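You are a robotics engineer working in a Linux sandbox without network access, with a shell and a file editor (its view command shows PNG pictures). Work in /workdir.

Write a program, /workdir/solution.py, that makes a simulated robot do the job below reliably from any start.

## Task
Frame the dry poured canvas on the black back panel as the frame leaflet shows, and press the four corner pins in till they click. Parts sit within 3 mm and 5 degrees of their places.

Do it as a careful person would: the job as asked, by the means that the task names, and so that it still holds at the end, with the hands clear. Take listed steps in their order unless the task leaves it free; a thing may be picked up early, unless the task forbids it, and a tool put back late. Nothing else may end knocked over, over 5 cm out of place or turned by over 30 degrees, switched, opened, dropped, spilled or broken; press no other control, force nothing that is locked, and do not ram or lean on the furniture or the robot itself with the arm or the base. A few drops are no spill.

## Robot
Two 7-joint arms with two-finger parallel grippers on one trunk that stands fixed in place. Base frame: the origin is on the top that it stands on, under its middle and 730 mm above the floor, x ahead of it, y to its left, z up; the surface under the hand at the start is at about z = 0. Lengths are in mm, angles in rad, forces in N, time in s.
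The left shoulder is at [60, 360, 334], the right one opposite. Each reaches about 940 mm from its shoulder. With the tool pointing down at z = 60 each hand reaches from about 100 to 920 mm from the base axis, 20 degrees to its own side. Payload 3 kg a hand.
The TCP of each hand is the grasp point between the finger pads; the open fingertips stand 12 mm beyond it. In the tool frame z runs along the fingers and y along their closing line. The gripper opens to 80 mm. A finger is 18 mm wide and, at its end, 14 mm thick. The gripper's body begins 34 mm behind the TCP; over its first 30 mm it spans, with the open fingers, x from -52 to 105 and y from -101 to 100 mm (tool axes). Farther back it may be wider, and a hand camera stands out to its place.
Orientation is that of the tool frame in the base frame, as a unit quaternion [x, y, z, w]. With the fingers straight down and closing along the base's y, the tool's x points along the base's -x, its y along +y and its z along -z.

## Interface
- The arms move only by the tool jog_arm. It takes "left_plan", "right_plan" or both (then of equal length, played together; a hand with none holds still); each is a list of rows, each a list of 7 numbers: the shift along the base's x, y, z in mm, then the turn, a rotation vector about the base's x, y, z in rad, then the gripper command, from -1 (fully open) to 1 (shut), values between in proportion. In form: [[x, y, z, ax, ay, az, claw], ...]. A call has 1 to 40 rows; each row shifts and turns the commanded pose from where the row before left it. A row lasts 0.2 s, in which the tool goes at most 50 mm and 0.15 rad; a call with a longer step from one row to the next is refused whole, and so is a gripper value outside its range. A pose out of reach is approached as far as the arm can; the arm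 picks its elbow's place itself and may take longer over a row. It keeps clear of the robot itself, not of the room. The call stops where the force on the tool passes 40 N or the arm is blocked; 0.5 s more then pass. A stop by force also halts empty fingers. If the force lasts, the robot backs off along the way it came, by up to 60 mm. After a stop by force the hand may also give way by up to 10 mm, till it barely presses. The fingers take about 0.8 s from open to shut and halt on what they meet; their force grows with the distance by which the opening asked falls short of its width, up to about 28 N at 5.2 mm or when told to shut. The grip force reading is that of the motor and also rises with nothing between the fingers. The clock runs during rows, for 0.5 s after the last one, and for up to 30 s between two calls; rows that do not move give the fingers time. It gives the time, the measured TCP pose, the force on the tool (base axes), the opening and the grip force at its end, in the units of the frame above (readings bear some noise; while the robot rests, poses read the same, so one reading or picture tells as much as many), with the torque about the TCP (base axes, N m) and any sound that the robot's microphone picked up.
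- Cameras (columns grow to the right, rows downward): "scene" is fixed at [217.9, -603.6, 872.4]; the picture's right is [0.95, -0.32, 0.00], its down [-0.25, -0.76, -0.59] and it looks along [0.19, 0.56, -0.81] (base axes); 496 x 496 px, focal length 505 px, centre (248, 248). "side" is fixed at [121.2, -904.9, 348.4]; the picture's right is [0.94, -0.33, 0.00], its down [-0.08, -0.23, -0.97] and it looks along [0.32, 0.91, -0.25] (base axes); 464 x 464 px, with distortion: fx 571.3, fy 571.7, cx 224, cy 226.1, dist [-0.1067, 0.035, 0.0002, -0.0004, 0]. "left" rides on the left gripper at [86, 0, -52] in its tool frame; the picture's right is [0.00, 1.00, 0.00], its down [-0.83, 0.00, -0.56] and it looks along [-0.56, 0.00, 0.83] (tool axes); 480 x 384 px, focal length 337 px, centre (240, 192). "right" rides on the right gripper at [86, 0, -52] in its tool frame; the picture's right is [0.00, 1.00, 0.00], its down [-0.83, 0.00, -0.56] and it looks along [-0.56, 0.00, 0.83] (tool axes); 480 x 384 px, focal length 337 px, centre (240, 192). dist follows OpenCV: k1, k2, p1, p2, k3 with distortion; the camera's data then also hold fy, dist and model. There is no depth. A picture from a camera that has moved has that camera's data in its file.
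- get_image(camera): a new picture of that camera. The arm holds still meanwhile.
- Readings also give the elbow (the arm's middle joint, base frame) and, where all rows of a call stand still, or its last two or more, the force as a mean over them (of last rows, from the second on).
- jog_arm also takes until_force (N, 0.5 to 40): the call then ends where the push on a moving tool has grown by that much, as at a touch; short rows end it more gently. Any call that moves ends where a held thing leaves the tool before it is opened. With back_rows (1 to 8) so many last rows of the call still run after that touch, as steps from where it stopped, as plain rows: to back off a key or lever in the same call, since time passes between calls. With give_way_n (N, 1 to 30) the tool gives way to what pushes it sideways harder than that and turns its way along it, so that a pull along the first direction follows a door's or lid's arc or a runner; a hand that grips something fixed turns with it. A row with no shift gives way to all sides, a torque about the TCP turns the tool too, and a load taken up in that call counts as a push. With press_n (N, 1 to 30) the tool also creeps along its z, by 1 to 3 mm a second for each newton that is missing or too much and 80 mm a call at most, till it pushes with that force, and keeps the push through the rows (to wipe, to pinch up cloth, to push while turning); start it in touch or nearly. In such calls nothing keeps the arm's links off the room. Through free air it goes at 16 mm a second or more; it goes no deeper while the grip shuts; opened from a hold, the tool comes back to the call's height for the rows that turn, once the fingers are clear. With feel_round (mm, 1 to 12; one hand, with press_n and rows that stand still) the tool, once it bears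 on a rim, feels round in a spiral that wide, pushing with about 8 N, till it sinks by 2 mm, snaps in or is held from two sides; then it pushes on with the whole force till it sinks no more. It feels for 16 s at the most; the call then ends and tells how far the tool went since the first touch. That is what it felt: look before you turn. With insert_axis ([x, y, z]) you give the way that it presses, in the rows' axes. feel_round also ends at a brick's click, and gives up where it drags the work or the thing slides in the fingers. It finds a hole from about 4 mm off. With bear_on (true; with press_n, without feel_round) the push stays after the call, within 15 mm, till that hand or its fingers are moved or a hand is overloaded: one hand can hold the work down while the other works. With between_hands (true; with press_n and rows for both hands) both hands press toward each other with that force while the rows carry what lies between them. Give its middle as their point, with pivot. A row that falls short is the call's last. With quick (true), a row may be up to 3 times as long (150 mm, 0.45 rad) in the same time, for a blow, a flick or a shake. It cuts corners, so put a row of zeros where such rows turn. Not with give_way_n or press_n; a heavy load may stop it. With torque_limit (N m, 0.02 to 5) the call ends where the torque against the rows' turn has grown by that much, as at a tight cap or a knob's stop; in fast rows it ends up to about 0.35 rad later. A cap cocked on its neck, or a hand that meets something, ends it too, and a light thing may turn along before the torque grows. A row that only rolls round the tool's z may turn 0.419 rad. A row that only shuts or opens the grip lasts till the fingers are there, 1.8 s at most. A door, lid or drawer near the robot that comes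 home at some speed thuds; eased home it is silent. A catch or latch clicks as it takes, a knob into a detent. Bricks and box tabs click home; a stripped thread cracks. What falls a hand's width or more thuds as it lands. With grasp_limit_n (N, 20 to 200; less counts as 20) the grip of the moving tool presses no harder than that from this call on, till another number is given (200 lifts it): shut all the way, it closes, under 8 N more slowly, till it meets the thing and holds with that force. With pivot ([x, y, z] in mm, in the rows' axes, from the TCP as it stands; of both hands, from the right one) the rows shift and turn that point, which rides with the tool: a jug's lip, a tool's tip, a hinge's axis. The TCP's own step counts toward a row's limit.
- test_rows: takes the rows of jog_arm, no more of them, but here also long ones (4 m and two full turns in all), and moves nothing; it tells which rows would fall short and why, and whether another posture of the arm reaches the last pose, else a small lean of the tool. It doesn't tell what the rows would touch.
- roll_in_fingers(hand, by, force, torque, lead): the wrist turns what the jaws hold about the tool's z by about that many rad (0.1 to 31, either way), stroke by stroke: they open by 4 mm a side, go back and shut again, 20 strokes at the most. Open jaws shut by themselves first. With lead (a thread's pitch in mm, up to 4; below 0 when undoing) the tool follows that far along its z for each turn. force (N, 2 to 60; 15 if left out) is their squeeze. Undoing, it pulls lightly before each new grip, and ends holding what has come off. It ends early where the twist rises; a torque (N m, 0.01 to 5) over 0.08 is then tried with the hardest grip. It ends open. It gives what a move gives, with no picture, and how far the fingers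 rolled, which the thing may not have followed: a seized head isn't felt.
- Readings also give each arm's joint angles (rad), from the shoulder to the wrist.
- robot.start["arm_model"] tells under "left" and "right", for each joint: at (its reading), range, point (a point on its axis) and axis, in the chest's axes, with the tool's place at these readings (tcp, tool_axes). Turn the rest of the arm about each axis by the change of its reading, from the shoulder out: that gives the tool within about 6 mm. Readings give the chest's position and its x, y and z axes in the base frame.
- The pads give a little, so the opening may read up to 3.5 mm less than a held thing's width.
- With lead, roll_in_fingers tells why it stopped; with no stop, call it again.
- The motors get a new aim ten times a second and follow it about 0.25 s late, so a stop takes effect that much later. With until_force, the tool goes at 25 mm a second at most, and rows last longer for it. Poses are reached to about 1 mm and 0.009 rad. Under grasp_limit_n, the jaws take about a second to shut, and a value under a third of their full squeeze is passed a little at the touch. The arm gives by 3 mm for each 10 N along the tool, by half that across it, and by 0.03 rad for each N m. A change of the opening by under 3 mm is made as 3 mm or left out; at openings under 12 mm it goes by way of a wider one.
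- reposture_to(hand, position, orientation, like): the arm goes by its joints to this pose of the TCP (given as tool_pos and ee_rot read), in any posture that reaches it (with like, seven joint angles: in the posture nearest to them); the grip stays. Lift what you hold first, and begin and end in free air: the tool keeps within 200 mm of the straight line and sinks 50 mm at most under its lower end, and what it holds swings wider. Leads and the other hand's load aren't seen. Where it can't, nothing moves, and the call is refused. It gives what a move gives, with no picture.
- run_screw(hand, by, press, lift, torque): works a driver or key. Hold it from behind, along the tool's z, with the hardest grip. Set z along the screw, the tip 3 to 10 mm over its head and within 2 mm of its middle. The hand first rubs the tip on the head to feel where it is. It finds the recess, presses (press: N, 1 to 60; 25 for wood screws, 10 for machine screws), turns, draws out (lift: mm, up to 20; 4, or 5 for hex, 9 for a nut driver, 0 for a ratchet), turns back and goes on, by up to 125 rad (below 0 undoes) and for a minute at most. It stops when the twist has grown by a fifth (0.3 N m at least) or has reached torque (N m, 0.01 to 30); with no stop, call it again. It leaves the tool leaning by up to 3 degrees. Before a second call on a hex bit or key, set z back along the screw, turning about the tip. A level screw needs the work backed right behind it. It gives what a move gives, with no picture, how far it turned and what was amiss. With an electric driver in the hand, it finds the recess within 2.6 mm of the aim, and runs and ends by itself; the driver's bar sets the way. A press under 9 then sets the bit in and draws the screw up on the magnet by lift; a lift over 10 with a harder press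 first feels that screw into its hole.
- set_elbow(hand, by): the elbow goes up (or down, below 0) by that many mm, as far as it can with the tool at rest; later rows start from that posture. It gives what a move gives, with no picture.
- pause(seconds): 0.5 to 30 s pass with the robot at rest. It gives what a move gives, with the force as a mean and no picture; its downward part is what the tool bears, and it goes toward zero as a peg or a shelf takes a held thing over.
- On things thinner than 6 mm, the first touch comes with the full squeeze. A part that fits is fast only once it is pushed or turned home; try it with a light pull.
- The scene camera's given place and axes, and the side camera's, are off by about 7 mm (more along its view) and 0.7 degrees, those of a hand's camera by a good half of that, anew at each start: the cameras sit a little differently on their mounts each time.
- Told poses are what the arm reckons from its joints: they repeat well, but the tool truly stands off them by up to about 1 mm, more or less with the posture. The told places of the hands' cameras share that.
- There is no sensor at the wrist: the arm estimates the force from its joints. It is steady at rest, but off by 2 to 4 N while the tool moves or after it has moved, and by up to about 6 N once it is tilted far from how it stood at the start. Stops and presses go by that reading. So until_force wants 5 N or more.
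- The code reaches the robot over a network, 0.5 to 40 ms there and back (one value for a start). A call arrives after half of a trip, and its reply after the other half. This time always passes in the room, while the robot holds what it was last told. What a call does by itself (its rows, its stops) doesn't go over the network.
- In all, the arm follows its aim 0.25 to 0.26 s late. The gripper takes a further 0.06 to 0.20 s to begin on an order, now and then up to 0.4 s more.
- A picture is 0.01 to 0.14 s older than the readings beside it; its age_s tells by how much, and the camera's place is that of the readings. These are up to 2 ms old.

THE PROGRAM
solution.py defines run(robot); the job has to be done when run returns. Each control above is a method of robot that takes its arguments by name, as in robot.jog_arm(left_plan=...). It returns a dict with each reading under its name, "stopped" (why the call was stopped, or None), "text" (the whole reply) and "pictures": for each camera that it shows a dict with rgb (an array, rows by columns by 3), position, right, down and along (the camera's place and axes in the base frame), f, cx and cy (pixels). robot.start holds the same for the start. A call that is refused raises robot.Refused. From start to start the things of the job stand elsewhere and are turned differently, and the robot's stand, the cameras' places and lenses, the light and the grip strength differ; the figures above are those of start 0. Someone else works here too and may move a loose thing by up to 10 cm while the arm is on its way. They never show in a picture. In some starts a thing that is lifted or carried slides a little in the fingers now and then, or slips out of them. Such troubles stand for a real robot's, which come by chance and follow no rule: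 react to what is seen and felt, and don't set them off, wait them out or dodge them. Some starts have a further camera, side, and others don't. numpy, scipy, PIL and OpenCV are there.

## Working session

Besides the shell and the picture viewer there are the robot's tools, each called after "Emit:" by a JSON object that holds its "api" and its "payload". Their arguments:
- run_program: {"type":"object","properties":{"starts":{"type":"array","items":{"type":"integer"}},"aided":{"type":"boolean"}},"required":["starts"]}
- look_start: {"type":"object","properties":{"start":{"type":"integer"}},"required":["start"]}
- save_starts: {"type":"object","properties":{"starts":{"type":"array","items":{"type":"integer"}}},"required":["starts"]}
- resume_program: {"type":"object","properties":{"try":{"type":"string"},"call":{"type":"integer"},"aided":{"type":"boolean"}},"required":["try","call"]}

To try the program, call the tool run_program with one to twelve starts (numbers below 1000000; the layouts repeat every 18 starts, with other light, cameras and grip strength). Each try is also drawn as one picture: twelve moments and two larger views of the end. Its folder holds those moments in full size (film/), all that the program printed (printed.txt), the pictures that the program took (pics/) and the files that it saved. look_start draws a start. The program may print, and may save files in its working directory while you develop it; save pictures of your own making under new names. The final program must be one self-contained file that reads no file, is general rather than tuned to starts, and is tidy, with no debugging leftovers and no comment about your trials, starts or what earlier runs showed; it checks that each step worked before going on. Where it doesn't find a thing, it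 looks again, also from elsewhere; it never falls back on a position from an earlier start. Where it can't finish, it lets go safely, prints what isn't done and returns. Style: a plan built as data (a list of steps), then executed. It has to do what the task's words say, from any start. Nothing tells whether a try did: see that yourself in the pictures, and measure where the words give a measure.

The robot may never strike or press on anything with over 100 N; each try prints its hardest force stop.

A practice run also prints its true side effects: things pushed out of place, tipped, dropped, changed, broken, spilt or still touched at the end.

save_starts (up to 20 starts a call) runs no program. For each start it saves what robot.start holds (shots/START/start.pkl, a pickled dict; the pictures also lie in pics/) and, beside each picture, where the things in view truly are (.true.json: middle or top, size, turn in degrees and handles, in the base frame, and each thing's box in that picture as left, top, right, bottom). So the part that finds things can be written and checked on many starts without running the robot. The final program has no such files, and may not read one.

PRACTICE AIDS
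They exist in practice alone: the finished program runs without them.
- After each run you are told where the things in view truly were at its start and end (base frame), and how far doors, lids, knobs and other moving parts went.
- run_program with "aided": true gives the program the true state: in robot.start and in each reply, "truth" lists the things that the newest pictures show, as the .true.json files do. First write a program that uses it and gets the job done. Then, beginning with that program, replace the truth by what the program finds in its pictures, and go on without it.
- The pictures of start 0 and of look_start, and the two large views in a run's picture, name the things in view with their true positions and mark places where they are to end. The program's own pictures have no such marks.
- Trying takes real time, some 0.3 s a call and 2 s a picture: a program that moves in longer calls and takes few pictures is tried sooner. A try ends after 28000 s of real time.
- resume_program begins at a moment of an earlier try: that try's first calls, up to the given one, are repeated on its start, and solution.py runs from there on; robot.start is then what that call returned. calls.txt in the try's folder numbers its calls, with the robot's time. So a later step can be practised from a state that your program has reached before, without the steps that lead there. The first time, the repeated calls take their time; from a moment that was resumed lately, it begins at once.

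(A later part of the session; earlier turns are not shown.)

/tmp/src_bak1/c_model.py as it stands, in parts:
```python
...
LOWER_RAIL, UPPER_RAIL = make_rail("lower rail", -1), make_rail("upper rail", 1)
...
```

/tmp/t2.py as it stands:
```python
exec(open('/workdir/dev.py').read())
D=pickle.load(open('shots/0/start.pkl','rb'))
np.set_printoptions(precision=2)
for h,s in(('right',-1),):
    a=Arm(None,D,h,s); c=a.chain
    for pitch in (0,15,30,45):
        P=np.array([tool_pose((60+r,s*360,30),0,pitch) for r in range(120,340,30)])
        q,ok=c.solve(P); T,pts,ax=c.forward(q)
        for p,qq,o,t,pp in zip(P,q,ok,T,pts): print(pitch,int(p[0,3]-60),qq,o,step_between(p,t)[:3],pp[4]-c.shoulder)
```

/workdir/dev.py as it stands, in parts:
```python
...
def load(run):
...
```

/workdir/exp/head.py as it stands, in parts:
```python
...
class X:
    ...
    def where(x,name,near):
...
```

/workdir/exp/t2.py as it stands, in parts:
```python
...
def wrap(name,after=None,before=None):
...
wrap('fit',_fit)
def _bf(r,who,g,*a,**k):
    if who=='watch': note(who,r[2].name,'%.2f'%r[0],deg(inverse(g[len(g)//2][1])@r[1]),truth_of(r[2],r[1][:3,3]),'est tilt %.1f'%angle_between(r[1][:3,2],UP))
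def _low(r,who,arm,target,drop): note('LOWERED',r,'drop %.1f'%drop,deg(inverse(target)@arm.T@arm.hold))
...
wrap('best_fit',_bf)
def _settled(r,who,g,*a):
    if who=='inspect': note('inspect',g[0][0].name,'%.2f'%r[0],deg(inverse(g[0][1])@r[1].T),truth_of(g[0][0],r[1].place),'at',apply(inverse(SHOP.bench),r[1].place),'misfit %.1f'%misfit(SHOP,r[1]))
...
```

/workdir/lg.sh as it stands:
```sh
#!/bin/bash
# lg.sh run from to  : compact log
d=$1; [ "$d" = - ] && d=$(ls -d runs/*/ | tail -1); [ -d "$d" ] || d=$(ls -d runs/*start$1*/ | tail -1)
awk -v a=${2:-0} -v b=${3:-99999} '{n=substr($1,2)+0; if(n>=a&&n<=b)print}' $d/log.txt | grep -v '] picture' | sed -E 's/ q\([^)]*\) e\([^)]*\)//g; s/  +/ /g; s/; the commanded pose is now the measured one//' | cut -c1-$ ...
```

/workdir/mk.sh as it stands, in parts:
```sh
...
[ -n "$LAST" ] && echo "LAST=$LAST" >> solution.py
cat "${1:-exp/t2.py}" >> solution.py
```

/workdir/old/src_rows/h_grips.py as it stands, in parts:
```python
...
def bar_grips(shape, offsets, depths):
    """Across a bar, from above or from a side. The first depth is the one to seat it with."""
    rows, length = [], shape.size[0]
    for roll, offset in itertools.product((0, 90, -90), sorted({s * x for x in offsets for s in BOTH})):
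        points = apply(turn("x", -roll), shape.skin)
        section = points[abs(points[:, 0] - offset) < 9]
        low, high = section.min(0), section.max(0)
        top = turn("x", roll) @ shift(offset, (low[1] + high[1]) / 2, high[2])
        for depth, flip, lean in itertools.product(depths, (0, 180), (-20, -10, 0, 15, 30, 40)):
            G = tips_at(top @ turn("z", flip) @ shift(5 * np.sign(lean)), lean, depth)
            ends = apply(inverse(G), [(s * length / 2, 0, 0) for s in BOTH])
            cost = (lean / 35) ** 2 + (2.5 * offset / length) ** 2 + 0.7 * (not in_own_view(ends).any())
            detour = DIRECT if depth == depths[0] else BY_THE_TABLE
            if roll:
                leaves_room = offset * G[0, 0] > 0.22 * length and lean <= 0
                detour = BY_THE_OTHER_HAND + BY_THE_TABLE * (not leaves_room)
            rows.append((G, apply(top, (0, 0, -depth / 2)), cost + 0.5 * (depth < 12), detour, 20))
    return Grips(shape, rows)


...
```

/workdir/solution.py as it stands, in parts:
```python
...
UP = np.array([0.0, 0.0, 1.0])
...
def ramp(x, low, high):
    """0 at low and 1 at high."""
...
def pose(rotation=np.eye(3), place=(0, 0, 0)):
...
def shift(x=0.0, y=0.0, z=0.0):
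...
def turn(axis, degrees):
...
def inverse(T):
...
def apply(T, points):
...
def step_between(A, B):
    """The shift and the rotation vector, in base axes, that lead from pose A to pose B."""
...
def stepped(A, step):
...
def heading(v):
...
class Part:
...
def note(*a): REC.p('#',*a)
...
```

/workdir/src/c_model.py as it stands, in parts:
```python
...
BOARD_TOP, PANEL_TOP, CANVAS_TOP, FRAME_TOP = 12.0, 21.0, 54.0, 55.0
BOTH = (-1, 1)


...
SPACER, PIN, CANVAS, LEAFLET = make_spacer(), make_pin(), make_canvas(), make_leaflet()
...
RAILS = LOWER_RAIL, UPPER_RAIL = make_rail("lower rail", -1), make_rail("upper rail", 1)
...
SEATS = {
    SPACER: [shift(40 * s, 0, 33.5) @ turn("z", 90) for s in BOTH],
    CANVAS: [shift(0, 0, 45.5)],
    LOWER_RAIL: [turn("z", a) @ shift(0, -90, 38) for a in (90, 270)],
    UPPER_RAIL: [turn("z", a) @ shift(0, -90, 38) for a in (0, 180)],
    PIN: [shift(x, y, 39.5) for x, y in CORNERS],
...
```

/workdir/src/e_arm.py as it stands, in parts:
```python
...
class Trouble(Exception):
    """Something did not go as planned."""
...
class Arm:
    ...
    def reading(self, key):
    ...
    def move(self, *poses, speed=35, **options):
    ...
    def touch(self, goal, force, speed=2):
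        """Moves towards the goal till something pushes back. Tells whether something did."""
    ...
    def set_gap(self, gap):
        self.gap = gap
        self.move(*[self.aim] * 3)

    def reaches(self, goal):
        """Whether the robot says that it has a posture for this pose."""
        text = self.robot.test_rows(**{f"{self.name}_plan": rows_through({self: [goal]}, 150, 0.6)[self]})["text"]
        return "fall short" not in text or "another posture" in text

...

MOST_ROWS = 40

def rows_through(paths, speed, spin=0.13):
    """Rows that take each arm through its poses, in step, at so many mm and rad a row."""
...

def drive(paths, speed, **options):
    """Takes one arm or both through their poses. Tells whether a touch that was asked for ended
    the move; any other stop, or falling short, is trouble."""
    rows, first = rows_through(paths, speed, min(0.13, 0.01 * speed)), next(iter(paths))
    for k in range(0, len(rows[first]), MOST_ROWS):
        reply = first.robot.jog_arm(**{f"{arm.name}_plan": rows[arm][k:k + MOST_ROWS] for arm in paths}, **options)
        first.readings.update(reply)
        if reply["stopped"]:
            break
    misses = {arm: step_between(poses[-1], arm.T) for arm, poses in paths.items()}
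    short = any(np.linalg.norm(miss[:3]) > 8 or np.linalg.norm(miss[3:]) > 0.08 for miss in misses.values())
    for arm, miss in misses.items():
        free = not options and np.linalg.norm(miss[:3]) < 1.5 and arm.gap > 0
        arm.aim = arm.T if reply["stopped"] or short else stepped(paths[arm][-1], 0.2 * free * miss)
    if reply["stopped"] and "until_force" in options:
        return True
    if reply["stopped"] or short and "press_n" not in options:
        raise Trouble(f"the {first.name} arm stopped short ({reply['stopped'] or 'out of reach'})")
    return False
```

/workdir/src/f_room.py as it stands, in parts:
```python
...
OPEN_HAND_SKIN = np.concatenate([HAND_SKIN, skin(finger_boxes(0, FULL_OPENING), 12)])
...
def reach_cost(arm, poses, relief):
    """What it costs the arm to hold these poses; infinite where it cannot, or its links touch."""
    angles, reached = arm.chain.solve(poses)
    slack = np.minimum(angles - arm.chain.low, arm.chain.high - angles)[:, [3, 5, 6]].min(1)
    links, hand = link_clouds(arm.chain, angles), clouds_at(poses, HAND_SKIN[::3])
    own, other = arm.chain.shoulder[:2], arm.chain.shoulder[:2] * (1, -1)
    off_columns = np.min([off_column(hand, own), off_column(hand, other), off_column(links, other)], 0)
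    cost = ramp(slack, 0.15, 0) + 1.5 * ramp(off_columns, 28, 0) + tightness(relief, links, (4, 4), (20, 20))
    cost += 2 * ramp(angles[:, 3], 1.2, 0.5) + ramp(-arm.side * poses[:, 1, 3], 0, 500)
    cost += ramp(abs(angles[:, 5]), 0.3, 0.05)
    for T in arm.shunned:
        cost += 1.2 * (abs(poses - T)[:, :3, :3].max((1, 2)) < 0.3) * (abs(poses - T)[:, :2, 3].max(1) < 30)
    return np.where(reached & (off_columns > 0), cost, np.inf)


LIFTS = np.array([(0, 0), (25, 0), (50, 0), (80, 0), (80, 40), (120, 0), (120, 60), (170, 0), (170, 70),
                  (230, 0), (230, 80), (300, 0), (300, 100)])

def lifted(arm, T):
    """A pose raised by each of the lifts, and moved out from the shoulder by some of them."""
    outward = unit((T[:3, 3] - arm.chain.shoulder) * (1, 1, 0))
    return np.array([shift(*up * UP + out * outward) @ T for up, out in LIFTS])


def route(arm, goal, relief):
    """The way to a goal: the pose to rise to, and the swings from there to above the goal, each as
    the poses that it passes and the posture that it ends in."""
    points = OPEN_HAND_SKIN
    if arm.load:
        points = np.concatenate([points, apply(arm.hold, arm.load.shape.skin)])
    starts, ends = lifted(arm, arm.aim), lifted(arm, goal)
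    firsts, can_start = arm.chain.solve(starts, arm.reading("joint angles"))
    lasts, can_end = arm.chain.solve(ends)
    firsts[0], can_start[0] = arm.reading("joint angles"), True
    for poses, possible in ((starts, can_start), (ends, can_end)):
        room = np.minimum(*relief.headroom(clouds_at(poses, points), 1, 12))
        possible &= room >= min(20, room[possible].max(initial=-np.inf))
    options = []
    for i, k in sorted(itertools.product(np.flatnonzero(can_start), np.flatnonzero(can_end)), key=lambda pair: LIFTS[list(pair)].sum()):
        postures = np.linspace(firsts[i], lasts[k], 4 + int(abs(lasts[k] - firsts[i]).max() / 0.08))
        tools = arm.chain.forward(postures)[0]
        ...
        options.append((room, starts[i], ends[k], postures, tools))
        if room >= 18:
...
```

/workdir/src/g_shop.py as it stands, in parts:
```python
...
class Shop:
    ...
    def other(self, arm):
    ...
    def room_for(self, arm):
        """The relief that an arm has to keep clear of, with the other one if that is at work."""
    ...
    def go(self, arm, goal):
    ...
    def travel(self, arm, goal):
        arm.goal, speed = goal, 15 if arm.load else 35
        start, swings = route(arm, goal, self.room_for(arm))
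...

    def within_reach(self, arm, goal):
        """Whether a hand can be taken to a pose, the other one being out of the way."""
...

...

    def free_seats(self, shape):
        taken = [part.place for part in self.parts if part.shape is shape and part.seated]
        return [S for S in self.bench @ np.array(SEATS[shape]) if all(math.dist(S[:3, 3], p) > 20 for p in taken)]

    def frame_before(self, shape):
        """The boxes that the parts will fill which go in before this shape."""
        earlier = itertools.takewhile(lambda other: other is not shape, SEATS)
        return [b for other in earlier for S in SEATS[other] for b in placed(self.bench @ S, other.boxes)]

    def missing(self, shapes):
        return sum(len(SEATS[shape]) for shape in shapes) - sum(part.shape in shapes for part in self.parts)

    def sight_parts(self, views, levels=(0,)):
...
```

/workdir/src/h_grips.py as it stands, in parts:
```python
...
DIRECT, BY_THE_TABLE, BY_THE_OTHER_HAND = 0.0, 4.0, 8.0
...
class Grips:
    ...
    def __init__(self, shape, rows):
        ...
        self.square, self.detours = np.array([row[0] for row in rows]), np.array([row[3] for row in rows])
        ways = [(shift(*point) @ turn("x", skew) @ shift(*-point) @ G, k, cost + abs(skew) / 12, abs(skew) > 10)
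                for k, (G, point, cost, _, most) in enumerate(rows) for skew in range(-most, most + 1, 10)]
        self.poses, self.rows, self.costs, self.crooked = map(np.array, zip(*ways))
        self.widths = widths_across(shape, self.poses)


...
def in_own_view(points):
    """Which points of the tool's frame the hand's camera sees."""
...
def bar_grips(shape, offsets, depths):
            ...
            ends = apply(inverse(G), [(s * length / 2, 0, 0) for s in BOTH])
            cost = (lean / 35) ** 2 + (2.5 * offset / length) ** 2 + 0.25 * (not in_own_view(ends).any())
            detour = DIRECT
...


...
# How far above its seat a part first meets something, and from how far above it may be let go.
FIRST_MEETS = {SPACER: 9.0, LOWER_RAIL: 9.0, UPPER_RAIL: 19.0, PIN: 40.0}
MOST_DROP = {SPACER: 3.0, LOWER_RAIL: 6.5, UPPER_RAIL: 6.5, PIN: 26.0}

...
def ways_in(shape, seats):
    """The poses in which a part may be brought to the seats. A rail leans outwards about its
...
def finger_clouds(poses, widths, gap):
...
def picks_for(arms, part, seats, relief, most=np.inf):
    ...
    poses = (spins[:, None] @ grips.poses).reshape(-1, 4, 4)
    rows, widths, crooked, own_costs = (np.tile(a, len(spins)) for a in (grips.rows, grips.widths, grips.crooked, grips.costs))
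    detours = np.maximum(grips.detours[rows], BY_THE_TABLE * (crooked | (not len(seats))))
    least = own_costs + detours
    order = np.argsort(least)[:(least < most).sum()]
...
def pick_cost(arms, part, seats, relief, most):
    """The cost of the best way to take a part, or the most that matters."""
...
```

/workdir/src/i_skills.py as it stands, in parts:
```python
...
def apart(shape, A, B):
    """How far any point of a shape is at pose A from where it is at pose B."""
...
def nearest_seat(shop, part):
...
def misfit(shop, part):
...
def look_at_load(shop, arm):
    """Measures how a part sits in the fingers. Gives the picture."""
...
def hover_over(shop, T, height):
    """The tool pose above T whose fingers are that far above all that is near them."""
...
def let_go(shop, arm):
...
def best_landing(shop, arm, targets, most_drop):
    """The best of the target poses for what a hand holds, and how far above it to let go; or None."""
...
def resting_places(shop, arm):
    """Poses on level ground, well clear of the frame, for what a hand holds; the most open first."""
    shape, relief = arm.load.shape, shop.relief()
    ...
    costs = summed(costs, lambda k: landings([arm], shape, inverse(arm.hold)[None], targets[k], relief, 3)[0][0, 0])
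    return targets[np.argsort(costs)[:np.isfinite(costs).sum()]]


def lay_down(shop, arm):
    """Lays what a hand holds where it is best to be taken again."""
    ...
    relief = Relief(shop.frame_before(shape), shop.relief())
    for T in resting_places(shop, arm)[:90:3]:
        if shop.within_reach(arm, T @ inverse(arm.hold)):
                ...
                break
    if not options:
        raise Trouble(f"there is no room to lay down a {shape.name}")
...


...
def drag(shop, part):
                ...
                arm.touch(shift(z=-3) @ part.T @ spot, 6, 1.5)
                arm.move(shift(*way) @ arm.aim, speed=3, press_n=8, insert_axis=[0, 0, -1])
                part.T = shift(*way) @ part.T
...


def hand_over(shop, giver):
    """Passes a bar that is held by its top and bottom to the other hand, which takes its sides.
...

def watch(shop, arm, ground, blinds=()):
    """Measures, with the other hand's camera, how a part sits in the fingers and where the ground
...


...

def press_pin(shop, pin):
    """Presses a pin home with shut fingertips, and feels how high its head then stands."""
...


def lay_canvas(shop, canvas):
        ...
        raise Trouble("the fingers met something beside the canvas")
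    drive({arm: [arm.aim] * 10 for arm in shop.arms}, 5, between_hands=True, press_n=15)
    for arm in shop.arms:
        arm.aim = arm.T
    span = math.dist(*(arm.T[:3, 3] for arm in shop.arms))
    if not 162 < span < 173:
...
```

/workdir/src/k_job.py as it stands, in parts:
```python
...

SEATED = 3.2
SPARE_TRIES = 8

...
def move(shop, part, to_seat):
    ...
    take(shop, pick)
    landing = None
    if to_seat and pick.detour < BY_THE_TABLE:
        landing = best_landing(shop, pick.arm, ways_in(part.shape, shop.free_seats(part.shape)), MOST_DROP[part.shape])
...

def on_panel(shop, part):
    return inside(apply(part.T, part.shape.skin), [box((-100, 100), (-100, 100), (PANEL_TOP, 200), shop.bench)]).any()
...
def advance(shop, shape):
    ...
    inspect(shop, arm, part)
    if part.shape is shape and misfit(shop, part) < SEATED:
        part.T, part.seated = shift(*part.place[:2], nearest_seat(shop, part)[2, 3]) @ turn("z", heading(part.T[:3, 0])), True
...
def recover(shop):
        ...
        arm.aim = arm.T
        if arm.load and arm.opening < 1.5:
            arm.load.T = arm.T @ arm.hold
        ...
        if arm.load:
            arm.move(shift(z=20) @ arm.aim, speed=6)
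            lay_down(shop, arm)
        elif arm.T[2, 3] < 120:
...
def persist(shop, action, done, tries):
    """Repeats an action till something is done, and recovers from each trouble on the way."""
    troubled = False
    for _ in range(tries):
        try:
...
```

```bash
cd /workdir && python3 - <<'E'
import re
def sub(f,a,b,n=1):
    s=open(f).read(); assert s.count(a)>=1,(f,a); 
    assert n!=1 or s.count(a)==1,(f,a,s.count(a))
    open(f,'w').write(s.replace(a,b))
def between(f,a,b,new):
    s=open(f).read(); i=s.index(a); j=s.index(b,i) if b else len(s); open(f,'w').write(s[:i]+new+s[j:])
A='src/e_arm.py'
sub(A,'''        self.gap = gap
        self.move(*[self.aim] * 3)
''','''        self.gap = gap
        self.move(*[self.aim] * 3, exact=False)
''')
between(A,'    def reaches(self, goal):','MOST_ROWS = 40','''    def verdict(self, *poses):
        """What the robot says of going through these poses."""
        return self.robot.test_rows(**{f"{self.name}_plan": rows_through({self: poses}, 150, 0.6)[self]})["text"]

    def reaches(self, goal):
        """Whether the robot has a posture for this pose."""
        text = self.verdict(goal)
        return "fall short" not in text or "another posture" in text

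    def swing(self, poses, angles):
        """Goes by its joints to the last of the poses, in the posture nearest to these angles, or
        else through all of them by rows. Tells whether either could be done."""
        place, rotation = poses[-1][:3, 3], Rotation.from_matrix(poses[-1][:3, :3])
        try:
            reply = self.robot.reposture_to(hand=self.name, position=place.tolist(), like=angles.tolist(),
                                            orientation=rotation.as_quat().tolist())
        except self.robot.Refused:
            poses = poses[::-2][::-1]
            return "fall short" not in self.verdict(*poses) and not self.move(*poses, speed=15)
        self.readings.update(reply)
        self.aim = self.T
        if reply["stopped"]:
            raise Trouble(f"the {self.name} arm stopped short ({reply['stopped']})")
        return True


''')
between(A,'def drive(paths',None,'''def as_far_as(start, rows, place):
    """The pose on the way of some rows that is nearest to a place."""
    steps = np.repeat(np.array(rows)[:, :6] / 10, 10, 0)
    return min(itertools.accumulate(steps, stepped, initial=start), key=lambda T: math.dist(T[:3, 3], place))


def drive(paths, speed, exact=True, **options):
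    """Takes one arm or both through their poses. Tells whether a touch that was asked for ended
    the move; any other stop is trouble, and so is falling short of an exact move."""
    rows, first = rows_through(paths, speed, min(0.13, 0.01 * max(speed, 1.5))), next(iter(paths))
    for k in range(0, len(rows[first]), MOST_ROWS):
        reply = first.robot.jog_arm(**{f"{arm.name}_plan": rows[arm][k:k + MOST_ROWS] for arm in paths}, **options)
        first.readings.update(reply)
        if reply["stopped"]:
            break
    touched = "as much as was asked" in (reply["stopped"] or "")
    misses = {arm: step_between(poses[-1], arm.T) for arm, poses in paths.items()}
    short = exact and any(np.linalg.norm(miss[:3]) > 8 or np.linalg.norm(miss[3:]) > 0.08 for miss in misses.values())
    for arm, miss in misses.items():
        if touched:
            arm.aim = as_far_as(arm.aim, rows[arm], arm.T[:3, 3])
        elif reply["stopped"] or short or "press_n" in options:
            arm.aim = arm.T
        else:
            free = not options and np.linalg.norm(miss[:3]) < 1.5 and arm.gap > 0
            arm.aim = stepped(paths[arm][-1], 0.2 * free * miss)
    if not touched and (reply["stopped"] or short):
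        raise Trouble(f"the {first.name} arm stopped short ({reply['stopped'] or 'out of reach'})")
    return touched
''')
F='src/f_room.py'
sub(F,'''    cost += ramp(abs(angles[:, 5]), 0.3, 0.05)
    for T in arm.shunned:
        cost += 1.2 * (abs(poses - T)[:, :3, :3].max((1, 2)) < 0.3) * (abs(poses - T)[:, :2, 3].max(1) < 30)
    return''','''    cost += ramp(abs(angles[:, 5]), 0.3, 0.05) + 3 * ramp(np.linalg.norm(links[..., :2], axis=2).min(1), 120, 50)
    mishaps = sum((abs(poses - T)[:, :3, :3].max((1, 2)) < 0.3) * (abs(poses - T)[:, :2, 3].max(1) < 30)
                  for T in arm.shunned)
    cost += 1.5 * mishaps ** 2
    return''')
between(F,'def lifted(arm, T):','    firsts, can_start','''def lifted(T):
    """A pose raised by each of the lifts, and moved away from the robot by some of them."""
    return np.array([shift(out, 0, up) @ T for up, out in LIFTS])


def route(arm, goal, relief, refused):
    """The way to a goal: the pose to rise to, and the swings from there to above the goal, each as
    the poses that it passes and the posture that it ends in. They end in no refused pose."""
    points = OPEN_HAND_SKIN
    if arm.load:
        points = np.concatenate([points, apply(arm.hold, arm.load.shape.skin)])
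    starts, ends = lifted(arm.aim), lifted(goal)
''')
sub(F,'''    firsts[0], can_start[0] = arm.reading("joint angles"), True
''','''    firsts[0], can_start[0] = arm.reading("joint angles"), True
    for T in refused:
        can_end &= np.linalg.norm(ends[:, :3, 3] - T[:3, 3], axis=1) > 35
''')
G='src/g_shop.py'
between(G,'        arm.goal, speed = goal, 15','    def within_reach','''        arm.goal, speed, refused = goal, 15 if arm.load else 35, []
        for _ in range(3):
            start, swings = route(arm, goal, self.room_for(arm), refused)
            arm.move(start, speed=speed)
            if all(arm.swing(poses, angles) for poses, angles in swings):
                return arm.move(goal, speed=speed)
            refused.append(swings[-1][0][-1])
        raise Trouble(f"the {arm.name} arm finds no way")

''')
H='src/h_grips.py'
sub(H,'''cost + abs(skew) / 12, abs(skew) > 10)''','''cost + abs(skew) / 12, abs(skew))''')
sub(H,'self.costs, self.crooked =','self.costs, self.skews =')
sub(H,'''    rows, widths, crooked, own_costs = (np.tile(a, len(spins)) for a in (grips.rows, grips.widths, grips.crooked, grips.costs))
    detours = np.maximum(grips.detours[rows], BY_THE_TABLE * (crooked | (not len(seats))))
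''','''    rows, widths, skews, own_costs = (np.tile(a, len(spins)) for a in (grips.rows, grips.widths, grips.skews, grips.costs))
    if any(math.dist(S[:3, 3], part.place) < 12 for S in seats):
        own_costs = np.where(skews, np.inf, own_costs)
    detours = np.maximum(grips.detours[rows], BY_THE_TABLE * ((skews > 10) | (not len(seats))))
''')
sub(H,'0.25 * (not in_own_view(ends).any())','0.7 * (not in_own_view(ends).any())')
sub(H,'LOWER_RAIL: 6.5, UPPER_RAIL: 6.5','LOWER_RAIL: 5.0, UPPER_RAIL: 5.0')
I='src/i_skills.py'
between(I,'def watch(shop','def press_pin','''def spiral(count, lengthwise, crosswise):
    """Level offsets that cover the ground evenly from the middle outwards, about so far apart."""
    k = np.arange(count)
    return np.sqrt(k / np.pi)[:, None] * np.c_[lengthwise * np.sin(2.4 * k), crosswise * np.cos(2.4 * k), 0 * k]


def feel_in(arm, goal, offsets, rim, depth, force):
    """Lowers what a hand holds at one offset after another, till it sinks past the height of a rim
    on its way down to a depth. Both are heights above the goal. Tells whether it did."""
    for offset in offsets:
        aim = shift(*offset) @ goal
        arm.move(shift(z=max(rim + 3 - (arm.aim - goal)[2, 3], 0)) @ arm.aim, shift(z=rim + 3) @ aim, speed=2)
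        for _ in range(3):
            if not arm.touch(shift(z=depth) @ aim, force, 1.2) or (arm.T - goal)[2, 3] > rim - 0.8:
                break
        if (arm.T - goal)[2, 3] < (rim + depth) / 2:
            return True
    return False


def lower_pin(arm, target, drop):
    """Tells whether the pin went into its hole."""
    goal, rim = target @ inverse(arm.hold), FIRST_MEETS[PIN]
    offsets = apply(turn("z", heading(goal[:3, 1]) + 90), spiral(12, 2.9, 2.1))
    if not feel_in(arm, goal, offsets, rim, rim - 10, 6):
        return False
    arm.touch(shift(z=drop + 1 - (arm.aim - goal)[2, 3]) @ arm.aim, 14, 2)
    return True


def levelled(T):
    """The pose of a bar that is stood upright on the middle line of its underside."""
    return shift(*apply(T, -17 * UP) + 17 * UP) @ turn("z", heading(T[:3, 0]))


def edge_in(arm, target):
    """An upper rail only just fits between the lower ones, so its far end goes in first and feels
    for its neighbour. Gives the target as that shows it to be, or None."""
    grip = inverse(arm.hold)
    frame = levelled(target) @ turn("z", 180 * (grip[0, 3] > 0))

    def at(x, z, dip):
        return frame @ shift(x + 80, 0, z - 17) @ turn("y", dip) @ shift(-80, 0, 17) @ inverse(frame) @ target @ grip

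    arm.move(at(-5, 25, 4), speed=3)
    if arm.touch(at(-5, 13, 4), 8) or not arm.touch(at(6, 13, 4), 7, 0.4):
        return None
    x = frame[:3, 0] @ (arm.aim - at(0, 13, 4))[:3, 3]
    if arm.touch(at(x, 12, 0), 9, 1.5):
        return None
    return shift(*(x - 1.3) * frame[:3, 0]) @ target


def lower_bar(arm, target, drop):
    """Tells whether the bar went onto its pegs."""
    shape, offsets = arm.load.shape, spiral(16, 1.8, 1.4)
    if shape is UPPER_RAIL:
        target, offsets = edge_in(arm, target), spiral(10, 0.5, 1.7)
    if target is None:
        return False
    goal = target @ inverse(arm.hold)
    if not feel_in(arm, goal, apply(turn("z", heading(target[:3, 0])), offsets), PEG_HEIGHT, max(drop, 3), 9):
        return False
    arm.touch(shift(z=drop - 1.5 * (shape is SPACER) - (arm.aim - goal)[2, 3]) @ arm.aim, 9, 1.2)
    if shape in RAILS:
        upright = shift(*(arm.aim - goal)[:2, 3]) @ levelled(target) @ inverse(arm.hold)
        arm.set_gap(arm.opening + 4.5)
        arm.move(shift(z=max(CANVAS_TOP + 1.5 - finger_clouds(upright[None], 0, 20)[..., 2].min(), 0)) @ upright, speed=1.5)
    return True


def seat(shop, arm):
    """Takes what a hand holds to a free seat, and lets go once it is felt to have gone in. Tells
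    whether a seat was within the hand's reach."""
    part, shape = arm.load, arm.load.shape
    for _ in range(2):
        landing = best_landing(shop, arm, ways_in(shape, shop.free_seats(shape)), MOST_DROP[shape])
        if landing is None:
            return False
        shop.go(arm, shift(z=FIRST_MEETS[shape] + 12) @ landing[0] @ inverse(arm.hold))
        look_at_load(shop, arm)
        landing = best_landing(shop, arm, landing[:1], MOST_DROP[shape] + 0.5)
        if landing and (lower_pin if shape is PIN else lower_bar)(arm, *landing):
            let_go(shop, arm)
            part.T = shift(z=9 * (shape is PIN)) @ nearest_seat(shop, part)
            return True
        arm.move(shift(z=15) @ arm.aim, speed=3)
        look_at_load(shop, arm)
    raise Trouble(f"a {shape.name} does not go into its seat")


''')
sub(I,'speed=3, press_n=8, insert_axis','speed=3, exact=False, press_n=8, insert_axis')
sub(I,'''5, between_hands=True, press_n=15)
    for arm in shop.arms:
        arm.aim = arm.T
''','''5, exact=False, between_hands=True, press_n=15)
''')
sub(I,'''    return targets[np.argsort(costs)[:np.isfinite(costs).sum()]]
''','''    return [(costs[k], targets[k]) for k in np.argsort(costs)[:np.isfinite(costs).sum()]]
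''')
sub(I,'''well clear of the frame, for what a hand holds; the most open first."""''','''well clear of the frame, for what a hand holds, as (cost, pose)."""''')
between(I,'    for T in resting_places(shop, arm)[:90:3]:','    if not options:','''    for cost, T in resting_places(shop, arm)[:90:3]:
        best = min((total for total, _ in options), default=np.inf)
        if best - cost < 1.2 + 0.2 * len(options) + 0.8 * (shape is not PIN):
            break
        if shop.within_reach(arm, T @ inverse(arm.hold)):
            most = min(best - cost, BY_THE_OTHER_HAND + BY_THE_TABLE)
            options.append((cost + pick_cost(shop.arms, Part(shape, T), shop.free_seats(shape), relief, most), T))
''')
sub('src/c_model.py','BOTH = (-1, 1)\n','PEG_HEIGHT = 9.0\nBOTH = (-1, 1)\n')
sub(H,'{SPACER: 9.0, LOWER_RAIL: 9.0,','{SPACER: PEG_HEIGHT, LOWER_RAIL: PEG_HEIGHT,')
between(G,'    def free_seats(self, shape):','    def frame_before','''    def free_seats(self, shape):
        """The seats for a shape that no part has taken. A pin's seat goes by the rail that it is in."""
        seats = self.bench @ np.array(SEATS[shape])
        for rail in self.parts:
            if shape is PIN and rail.shape is UPPER_RAIL and rail.seated:
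                for hole in apply(rail.T, [(-90, 0, 0), (90, 0, 0)]):
                    nearest = np.linalg.norm(seats[:, :3, 3] - hole, axis=1).argmin()
                    seats[nearest, :2, 3] += 0.7 * (hole - seats[nearest, :3, 3])[:2]
        taken = [part.place for part in self.parts if part.shape is shape and part.seated]
        return [S for S in seats if all(math.dist(S[:3, 3], place) > 20 for place in taken)]

''')
K='src/k_job.py'
between(K,'    landing = None\n','def on_panel','''    if to_seat and pick.detour < BY_THE_TABLE and seat(shop, pick.arm):
        return
    handed = pick.detour >= BY_THE_OTHER_HAND and hand_over(shop, pick.arm)
    lay_down(shop, shop.other(pick.arm) if handed else pick.arm)


def sits(shop, part):
    """Whether a part lies flat in a seat. A bar that is down so far can only be on its pegs."""
    ends = [(s * part.shape.size[0] / 2, 0, 0) for s in BOTH]
    off = apply(part.T, ends) - apply(nearest_seat(shop, part), ends)
    if part.shape is CANVAS:
        return misfit(shop, part) < 4.5 and np.linalg.norm(off.mean(0)[:2]) < 2.3
    return part.shape is not PIN and misfit(shop, part) < 7 and abs(off[:, 2]).max() < 3


''')
sub(K,'SEATED = 3.2\n','')
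sub(K,'misfit(shop, part) < SEATED:','sits(shop, part):')
sub(K,'''        arm.aim = arm.T
        if arm.load and''','''        if arm.load and''')
sub(K,'''            arm.move(shift(z=20) @ arm.aim, speed=6)
''','''            arm.move(shift(z=20) @ arm.aim, speed=6, exact=False)
''')
sub(K,'''    troubled = False
    for _''','''    troubled = any(arm.load for arm in shop.arms)
    for _''')
T='exp/t2.py'
between(T,'def _bf(','def _settled',"""def _low(r,who,arm,target,drop): note('LOWERED',r,'drop %.1f'%drop)
wrap('lower_bar',_low); wrap('lower_pin',_low)
wrap('edge_in',lambda r,who,arm,t:note('EDGE',r if r is None else (r-t)[:3,3]))
_feel=feel_in
def feel_in(arm,goal,offsets,*a):
    seen=[]
    def gen():
        for o in offsets:
            yield o
            seen.append(round(float((arm.T-goal)[2,3]),1))
    r=_feel(arm,goal,gen(),*a); note('FELT',arm.load.shape.name,r,seen,'end',(arm.T-goal)[:3,3],'depth %.1f'%a[1]); return r
""")
E
grep -n "hover_over(shop, levelled" src/*.py; ./mk.sh && python3 -c "import solution" && python3 -m pyflakes solution.py 2>/dev/null | head
```

```text
(no output)
```

```bash
cd /workdir && python3 - <<'E'
def sub(f,a,b):
    s=open(f).read(); assert s.count(a)==1,(f,a,s.count(a)); open(f,'w').write(s.replace(a,b))
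I='src/i_skills.py'
sub(I,'arm.move(shift(z=max(CANVAS_TOP + 1.5 - finger_clouds(upright[None], 0, 20)[..., 2].min(), 0)) @ upright, speed=1.5)','arm.move(hover_over(shop, upright, 1), speed=1.5)')
sub(I,'def lower_bar(arm,','def lower_bar(shop, arm,')
sub(I,'''        if landing and (lower_pin if shape is PIN else lower_bar)(arm, *landing):''','''        if landing and (lower_pin(arm, *landing) if shape is PIN else lower_bar(shop, arm, *landing)):''')
sub(I,'FIRST_MEETS[shape] + 12','FIRST_MEETS[shape] + 20')
sub('exp/t2.py',"def _low(r,who,arm,target,drop): note('LOWERED',r,'drop %.1f'%drop)","def _low(r,who,*a): note('LOWERED',r,'drop %.1f'%a[-1])")
E
cat > ev.sh <<'E'
#!/bin/bash
# ev.sh run from to : events only
W=400 ./lg.sh "$@" | grep -E "^\[[0-9]+\] # (${G:-PICK|FELT|EDGE|NO LAND|LAID|SAYS|DRAG|HANDOVER|sighted})|HARDEST|REFUSED" | sed -E 's/ \((left|right) hand\)://; s/ true-est / te/; s/\] # /] /; s/ (jog|rep) (\S+) .*# HARDEST/ \2 HARDEST/' | cut -c1-${W:-150}
E
./mk.sh && python3 -c "import solution"
```

```text
(no output)
```

Emit:
{"api": "run_program", "payload": {"starts": [196,187,189,182,197,193], "aided": true}}

```text
start 196: the program ran to its end; ended at 2390 s after 1353 calls; force stops 0; side effects: none; picture: runs/033_start196/film.png
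truly, at the start (base frame, mm): canvas spacer middle [293.0, -232.0, 25.0], turned -90.0 degrees; canvas spacer middle [218.0, -217.0, 25.0], turned 88.0 degrees; dry poured canvas middle [413.0, -232.0, 51.0], turned -90.0 degrees; lower frame rail middle [336.0, 183.0, 29.0], turned -3.0 degrees; upper frame rail middle [375.0, 279.0, 29.0], turned 175.0 degrees; lower frame rail middle [353.0, 329.0, 29.0], turned 0.0 degrees; upper frame rail middle [443.0, 413.0, 29.0], turned -175.0 degrees; corner pin middle [496.0, -129.0, 17.0], turned 18.0 degrees; corner pin middle [287.0, -337.0, 12.0], turned -92.0 degrees; corner pin middle [229.0, 121.0, 17.0], turned 94.0 degrees; corner pin middle [509.0, 13.0, 12.0], turned -27.0 degrees; frame leaflet middle [647.0, 48.0, 133.0], turned -90.0 degrees; back panel middle [353.0, 48.0, 21.0], turned -90.0 degrees; framing board middle [353.0, 48.0, 28.0], turned -90.0 degrees; folded purple paint shirt middle [339.0, -457.0, 31.0], turned -89.0 degrees; yellow paint shirt middle [369.0, 571.0, 36.0], its own corners (two of the hem, then the upper outer ends) [[373.0, 492.0, 5.0], [365.0, 564.0, 5.0], [467.0, 620.0, 5.0], [292.0, 516.0, 5.0]], the middle of its top edge [392.0, 655.0, 9.0], 20% lying open
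truly, at the end (base frame, mm): canvas spacer middle [393.0, 49.0, 34.0], turned -90.0 degrees; canvas spacer middle [315.0, 49.0, 34.0], turned -90.0 degrees; dry poured canvas middle [355.0, 49.0, 46.0], turned -89.0 degrees; lower frame rail middle [444.0, 49.0, 38.0], turned 90.0 degrees; upper frame rail middle [354.0, -42.0, 38.0], turned 0.0 degrees; lower frame rail middle [264.0, 49.0, 38.0], turned -90.0 degrees; upper frame rail middle [354.0, 139.0, 38.0], turned -180.0 degrees; corner pin middle [264.0, 139.0, 39.0], turned 45.0 degrees; corner pin middle [252.0, -353.0, 6.0], turned -81.0 degrees; corner pin middle [444.0, 139.0, 40.0], turned -39.0 degrees; corner pin middle [444.0, -41.0, 39.0], turned -76.0 degrees; folded purple paint shirt middle [339.0, -457.0, 31.0], turned -89.0 degrees; folded teal paint shirt middle [338.0, -465.0, 10.0], turned -91.0 degrees
dev: too many troubles

start 187: the program ran to its end; ended at 1090 s after 732 calls; force stops 0; side effects: ff pin2 is still touched; picture: runs/033_start187/film.png
truly, at the start (base frame, mm): canvas spacer middle [243.0, -232.0, 25.0], turned -90.0 degrees; canvas spacer middle [188.0, -232.0, 25.0], turned -90.0 degrees; dry poured canvas middle [363.0, -232.0, 51.0], turned -90.0 degrees; lower frame rail middle [364.0, 181.0, 29.0], turned -178.0 degrees; upper frame rail middle [342.0, 274.0, 29.0], turned 173.0 degrees; lower frame rail middle [303.0, 329.0, 29.0], turned 0.0 degrees; upper frame rail middle [303.0, 387.0, 29.0], turned 0.0 degrees; corner pin middle [181.0, -87.0, 17.0], turned 148.0 degrees; corner pin middle [157.0, 10.0, 15.0], turned 154.0 degrees; corner pin middle [147.0, -227.0, 12.0], turned -152.0 degrees; corner pin middle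 [455.0, -58.0, 12.0], turned 40.0 degrees; frame leaflet middle [595.0, 41.0, 133.0], turned -90.0 degrees
truly, at the end (base frame, mm): canvas spacer middle [341.0, 48.0, 34.0], turned -90.0 degrees; canvas spacer middle [263.0, 47.0, 34.0], turned -89.0 degrees; dry poured canvas middle [301.0, 47.0, 46.0], turned -89.0 degrees; lower frame rail middle [392.0, 48.0, 38.0], turned -90.0 degrees; upper frame rail middle [302.0, 137.0, 38.0], turned -180.0 degrees; lower frame rail middle [212.0, 47.0, 38.0], turned -90.0 degrees; upper frame rail middle [302.0, -43.0, 38.0], turned 0.0 degrees; corner pin middle [392.0, 137.0, 39.0], turned 57.0 degrees; corner pin middle [392.0, -43.0, 39.0], turned -160.0 degrees; corner pin middle [145.0, -225.0, 109.0], turned 165.0 degrees; corner pin middle [212.0, 137.0, 40.0], turned 53.0 degrees; folded purple paint shirt middle [289.0, -457.0, 31.0], turned -89.0 degrees; folded teal paint shirt middle [288.0, -465.0, 10.0], turned -91.0 degrees; framing board middle [303.0, 48.0, 28.0], turned -90.0 degrees; back panel middle [302.0, 47.0, 21.0], turned -90.0 degrees
dev: too many troubles

start 189: the program ran to its end; ended at 1518 s after 1058 calls; force stops 0; side effects: none; picture: runs/033_start189/film.png
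truly, at the start (base frame, mm): canvas spacer middle [258.0, -243.0, 25.0], turned 29.0 degrees; canvas spacer middle [225.0, -72.0, 25.0], turned 89.0 degrees; dry poured canvas middle [413.0, -232.0, 51.0], turned -90.0 degrees; lower frame rail middle [399.0, 218.0, 29.0], turned -2.0 degrees; upper frame rail middle [353.0, 271.0, 29.0], turned 0.0 degrees; lower frame rail middle [353.0, 329.0, 29.0], turned 0.0 degrees; upper frame rail middle [353.0, 387.0, 29.0], turned 0.0 degrees; corner pin middle [216.0, -307.0, 17.0], turned 101.0 degrees; corner pin middle [220.0, 148.0, 17.0], turned -99.0 degrees; corner pin middle [474.0, -98.0, 17.0], turned 80.0 degrees; corner pin middle [375.0, -339.0, 12.0], turned -93.0 degrees; frame leaflet middle [638.0, 135.0, 133.0], turned -91.0 degrees; back panel middle [353.0, 48.0, 21.0], turned -90.0 degrees; framing board middle [353.0, 48.0, 28.0], turned -90.0 degrees; folded purple paint shirt middle [339.0, -457.0, 31.0], turned -89.0 degrees
truly, at the end (base frame, mm): canvas spacer middle [313.0, 49.0, 34.0], turned -90.0 degrees; canvas spacer middle [391.0, 49.0, 34.0], turned 89.0 degrees; dry poured canvas middle [353.0, 49.0, 46.0], turned -90.0 degrees; lower frame rail middle [442.0, 49.0, 38.0], turned 90.0 degrees; upper frame rail middle [352.0, 139.0, 38.0], turned 0.0 degrees; lower frame rail middle [262.0, 49.0, 38.0], turned -90.0 degrees; upper frame rail middle [352.0, -41.0, 38.0], turned 0.0 degrees; corner pin middle [442.0, 138.0, 40.0], turned 91.0 degrees; corner pin middle [262.0, 139.0, 39.0], turned 44.0 degrees; corner pin middle [262.0, -41.0, 40.0], turned -59.0 degrees; corner pin middle [442.0, -42.0, 40.0], turned -58.0 degrees
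The canvas is framed.

start 182: the program ran to its end; ended at 185 s after 142 calls; force stops 0; side effects: none; picture: runs/033_start182/film.png
truly, at the start (base frame, mm): canvas spacer middle [294.0, -271.0, 25.0], turned 1.0 degrees; canvas spacer middle [141.0, -98.0, 21.0], turned -112.0 degrees; dry poured canvas middle [363.0, -182.0, 51.0], turned -90.0 degrees; lower frame rail middle [261.0, 281.0, 29.0], turned 180.0 degrees; upper frame rail middle [303.0, 321.0, 29.0], turned 0.0 degrees; lower frame rail middle [303.0, 379.0, 29.0], turned 0.0 degrees; upper frame rail middle [366.0, 441.0, 29.0], turned 12.0 degrees; corner pin middle [444.0, 74.0, 18.0], turned 29.0 degrees; corner pin middle [456.0, 0.0, 13.0], turned 25.0 degrees; corner pin middle [445.0, 45.0, 16.0], turned 20.0 degrees; corner pin middle [151.0, -244.0, 13.0], turned -172.0 degrees; frame leaflet middle [597.0, 98.0, 133.0], turned -90.0 degrees; back panel middle [303.0, 98.0, 21.0], turned -90.0 degrees; framing board middle [303.0, 98.0, 28.0], turned -90.0 degrees
truly, at the end (base frame, mm): canvas spacer middle [342.0, 98.0, 34.0], turned -91.0 degrees; canvas spacer middle [141.0, -98.0, 21.0], turned -112.0 degrees; dry poured canvas middle [363.0, -182.0, 51.0], turned -90.0 degrees; lower frame rail middle [261.0, 281.0, 29.0], turned 180.0 degrees; upper frame rail middle [303.0, 321.0, 29.0], turned 0.0 degrees; lower frame rail middle [303.0, 379.0, 29.0], turned 0.0 degrees; upper frame rail middle [366.0, 441.0, 29.0], turned 12.0 degrees; corner pin middle [444.0, 74.0, 18.0], turned 30.0 degrees; corner pin middle [456.0, -1.0, 13.0], turned 18.0 degrees; corner pin middle [445.0, 46.0, 16.0], turned 56.0 degrees; corner pin middle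 [151.0, -244.0, 13.0], turned -172.0 degrees; framing board middle [303.0, 98.0, 28.0], turned -90.0 degrees; back panel middle [303.0, 98.0, 21.0], turned -90.0 degrees; folded purple paint shirt middle [289.0, -407.0, 31.0], turned -89.0 degrees; folded teal paint shirt middle [288.0, -415.0, 10.0], turned -91.0 degrees
dev: too many troubles

start 197: the program ran to its end; ended at 166 s after 122 calls; force stops 0; side effects: ff spacer1 is still touched; picture: runs/033_start197/film.png
truly, at the start (base frame, mm): canvas spacer middle [242.0, -340.0, 25.0], turned 77.0 degrees; canvas spacer middle [188.0, -332.0, 25.0], turned -90.0 degrees; dry poured canvas middle [363.0, -332.0, 51.0], turned -90.0 degrees; lower frame rail middle [364.0, 86.0, 29.0], turned 179.0 degrees; upper frame rail middle [234.0, 135.0, 29.0], turned -4.0 degrees; lower frame rail middle [263.0, 216.0, 29.0], turned -4.0 degrees; upper frame rail middle [355.0, 293.0, 29.0], turned -175.0 degrees; corner pin middle [196.0, -186.0, 17.0], turned 169.0 degrees; corner pin middle [161.0, -47.0, 16.0], turned 173.0 degrees; corner pin middle [297.0, -190.0, 17.0], turned -109.0 degrees; corner pin middle [176.0, -107.0, 17.0], turned -103.0 degrees; frame leaflet middle [586.0, -25.0, 133.0], turned -89.0 degrees; back panel middle [303.0, -52.0, 21.0], turned -90.0 degrees; framing board middle [303.0, -52.0, 28.0], turned -90.0 degrees; folded purple paint shirt middle [289.0, -557.0, 31.0], turned -89.0 degrees; folded teal paint shirt middle [288.0, -565.0, 10.0], turned -91.0 degrees
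truly, at the end (base frame, mm): canvas spacer middle [242.0, -340.0, 25.0], turned 77.0 degrees; canvas spacer middle [188.0, -332.0, 197.0], turned -90.0 degrees; dry poured canvas middle [363.0, -332.0, 51.0], turned -90.0 degrees; lower frame rail middle [364.0, 86.0, 29.0], turned 179.0 degrees; upper frame rail middle [234.0, 135.0, 29.0], turned -4.0 degrees; lower frame rail middle [263.0, 216.0, 29.0], turned -4.0 degrees; upper frame rail middle [355.0, 293.0, 29.0], turned -175.0 degrees; corner pin middle [196.0, -186.0, 17.0], turned 169.0 degrees; corner pin middle [161.0, -47.0, 16.0], turned 171.0 degrees; corner pin middle [297.0, -190.0, 17.0], turned -109.0 degrees; corner pin middle [176.0, -107.0, 17.0], turned -103.0 degrees; framing board middle [303.0, -52.0, 28.0], turned -90.0 degrees; back panel middle [303.0, -52.0, 21.0], turned -90.0 degrees; folded purple paint shirt middle [289.0, -557.0, 31.0], turned -89.0 degrees; folded teal paint shirt middle [288.0, -565.0, 10.0], turned -91.0 degrees
dev: too many troubles

start 193: the program ran to its end; ended at 1301 s after 871 calls; force stops 0; side effects: none; picture: runs/033_start193/film.png
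truly, at the start (base frame, mm): canvas spacer middle [293.0, -282.0, 25.0], turned -90.0 degrees; canvas spacer middle [212.0, -299.0, 25.0], turned -92.0 degrees; dry poured canvas middle [413.0, -282.0, 51.0], turned -90.0 degrees; lower frame rail middle [353.0, 163.0, 29.0], turned 0.0 degrees; upper frame rail middle [353.0, 221.0, 29.0], turned 0.0 degrees; lower frame rail middle [353.0, 279.0, 29.0], turned 0.0 degrees; upper frame rail middle [318.0, 375.0, 29.0], turned -1.0 degrees; corner pin middle [266.0, 127.0, 17.0], turned -68.0 degrees; corner pin middle [201.0, 74.0, 13.0], turned -152.0 degrees; corner pin middle [511.0, 14.0, 5.0], turned -44.0 degrees; corner pin middle [447.0, -123.0, 17.0], turned -39.0 degrees; frame leaflet middle [643.0, 26.0, 133.0], turned -91.0 degrees; back panel middle [353.0, -2.0, 21.0], turned -90.0 degrees; framing board middle [353.0, -2.0, 28.0], turned -90.0 degrees; yellow paint shirt middle [369.0, 521.0, 36.0], its own corners (two of the hem, then the upper outer ends) [[373.0, 442.0, 5.0], [365.0, 514.0, 5.0], [467.0, 570.0, 5.0], [292.0, 466.0, 5.0]], the middle of its top edge [392.0, 605.0, 9.0], 20% lying open; laundry tray middle [378.0, 518.0, 25.0], turned 0.0 degrees
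truly, at the end (base frame, mm): canvas spacer middle [392.0, -3.0, 34.0], turned -90.0 degrees; canvas spacer middle [314.0, -2.0, 34.0], turned 90.0 degrees; dry poured canvas middle [353.0, -3.0, 46.0], turned -90.0 degrees; lower frame rail middle [443.0, -3.0, 38.0], turned 89.0 degrees; upper frame rail middle [353.0, -92.0, 38.0], turned 0.0 degrees; lower frame rail middle [263.0, -1.0, 38.0], turned 89.0 degrees; upper frame rail middle [354.0, 88.0, 38.0], turned -1.0 degrees; corner pin middle [444.0, 87.0, 40.0], turned -74.0 degrees; corner pin middle [264.0, 89.0, 39.0], turned 45.0 degrees; corner pin middle [262.0, -91.0, 39.0], turned -58.0 degrees; corner pin middle [442.0, -93.0, 40.0], turned -103.0 degrees
The canvas is framed.
```

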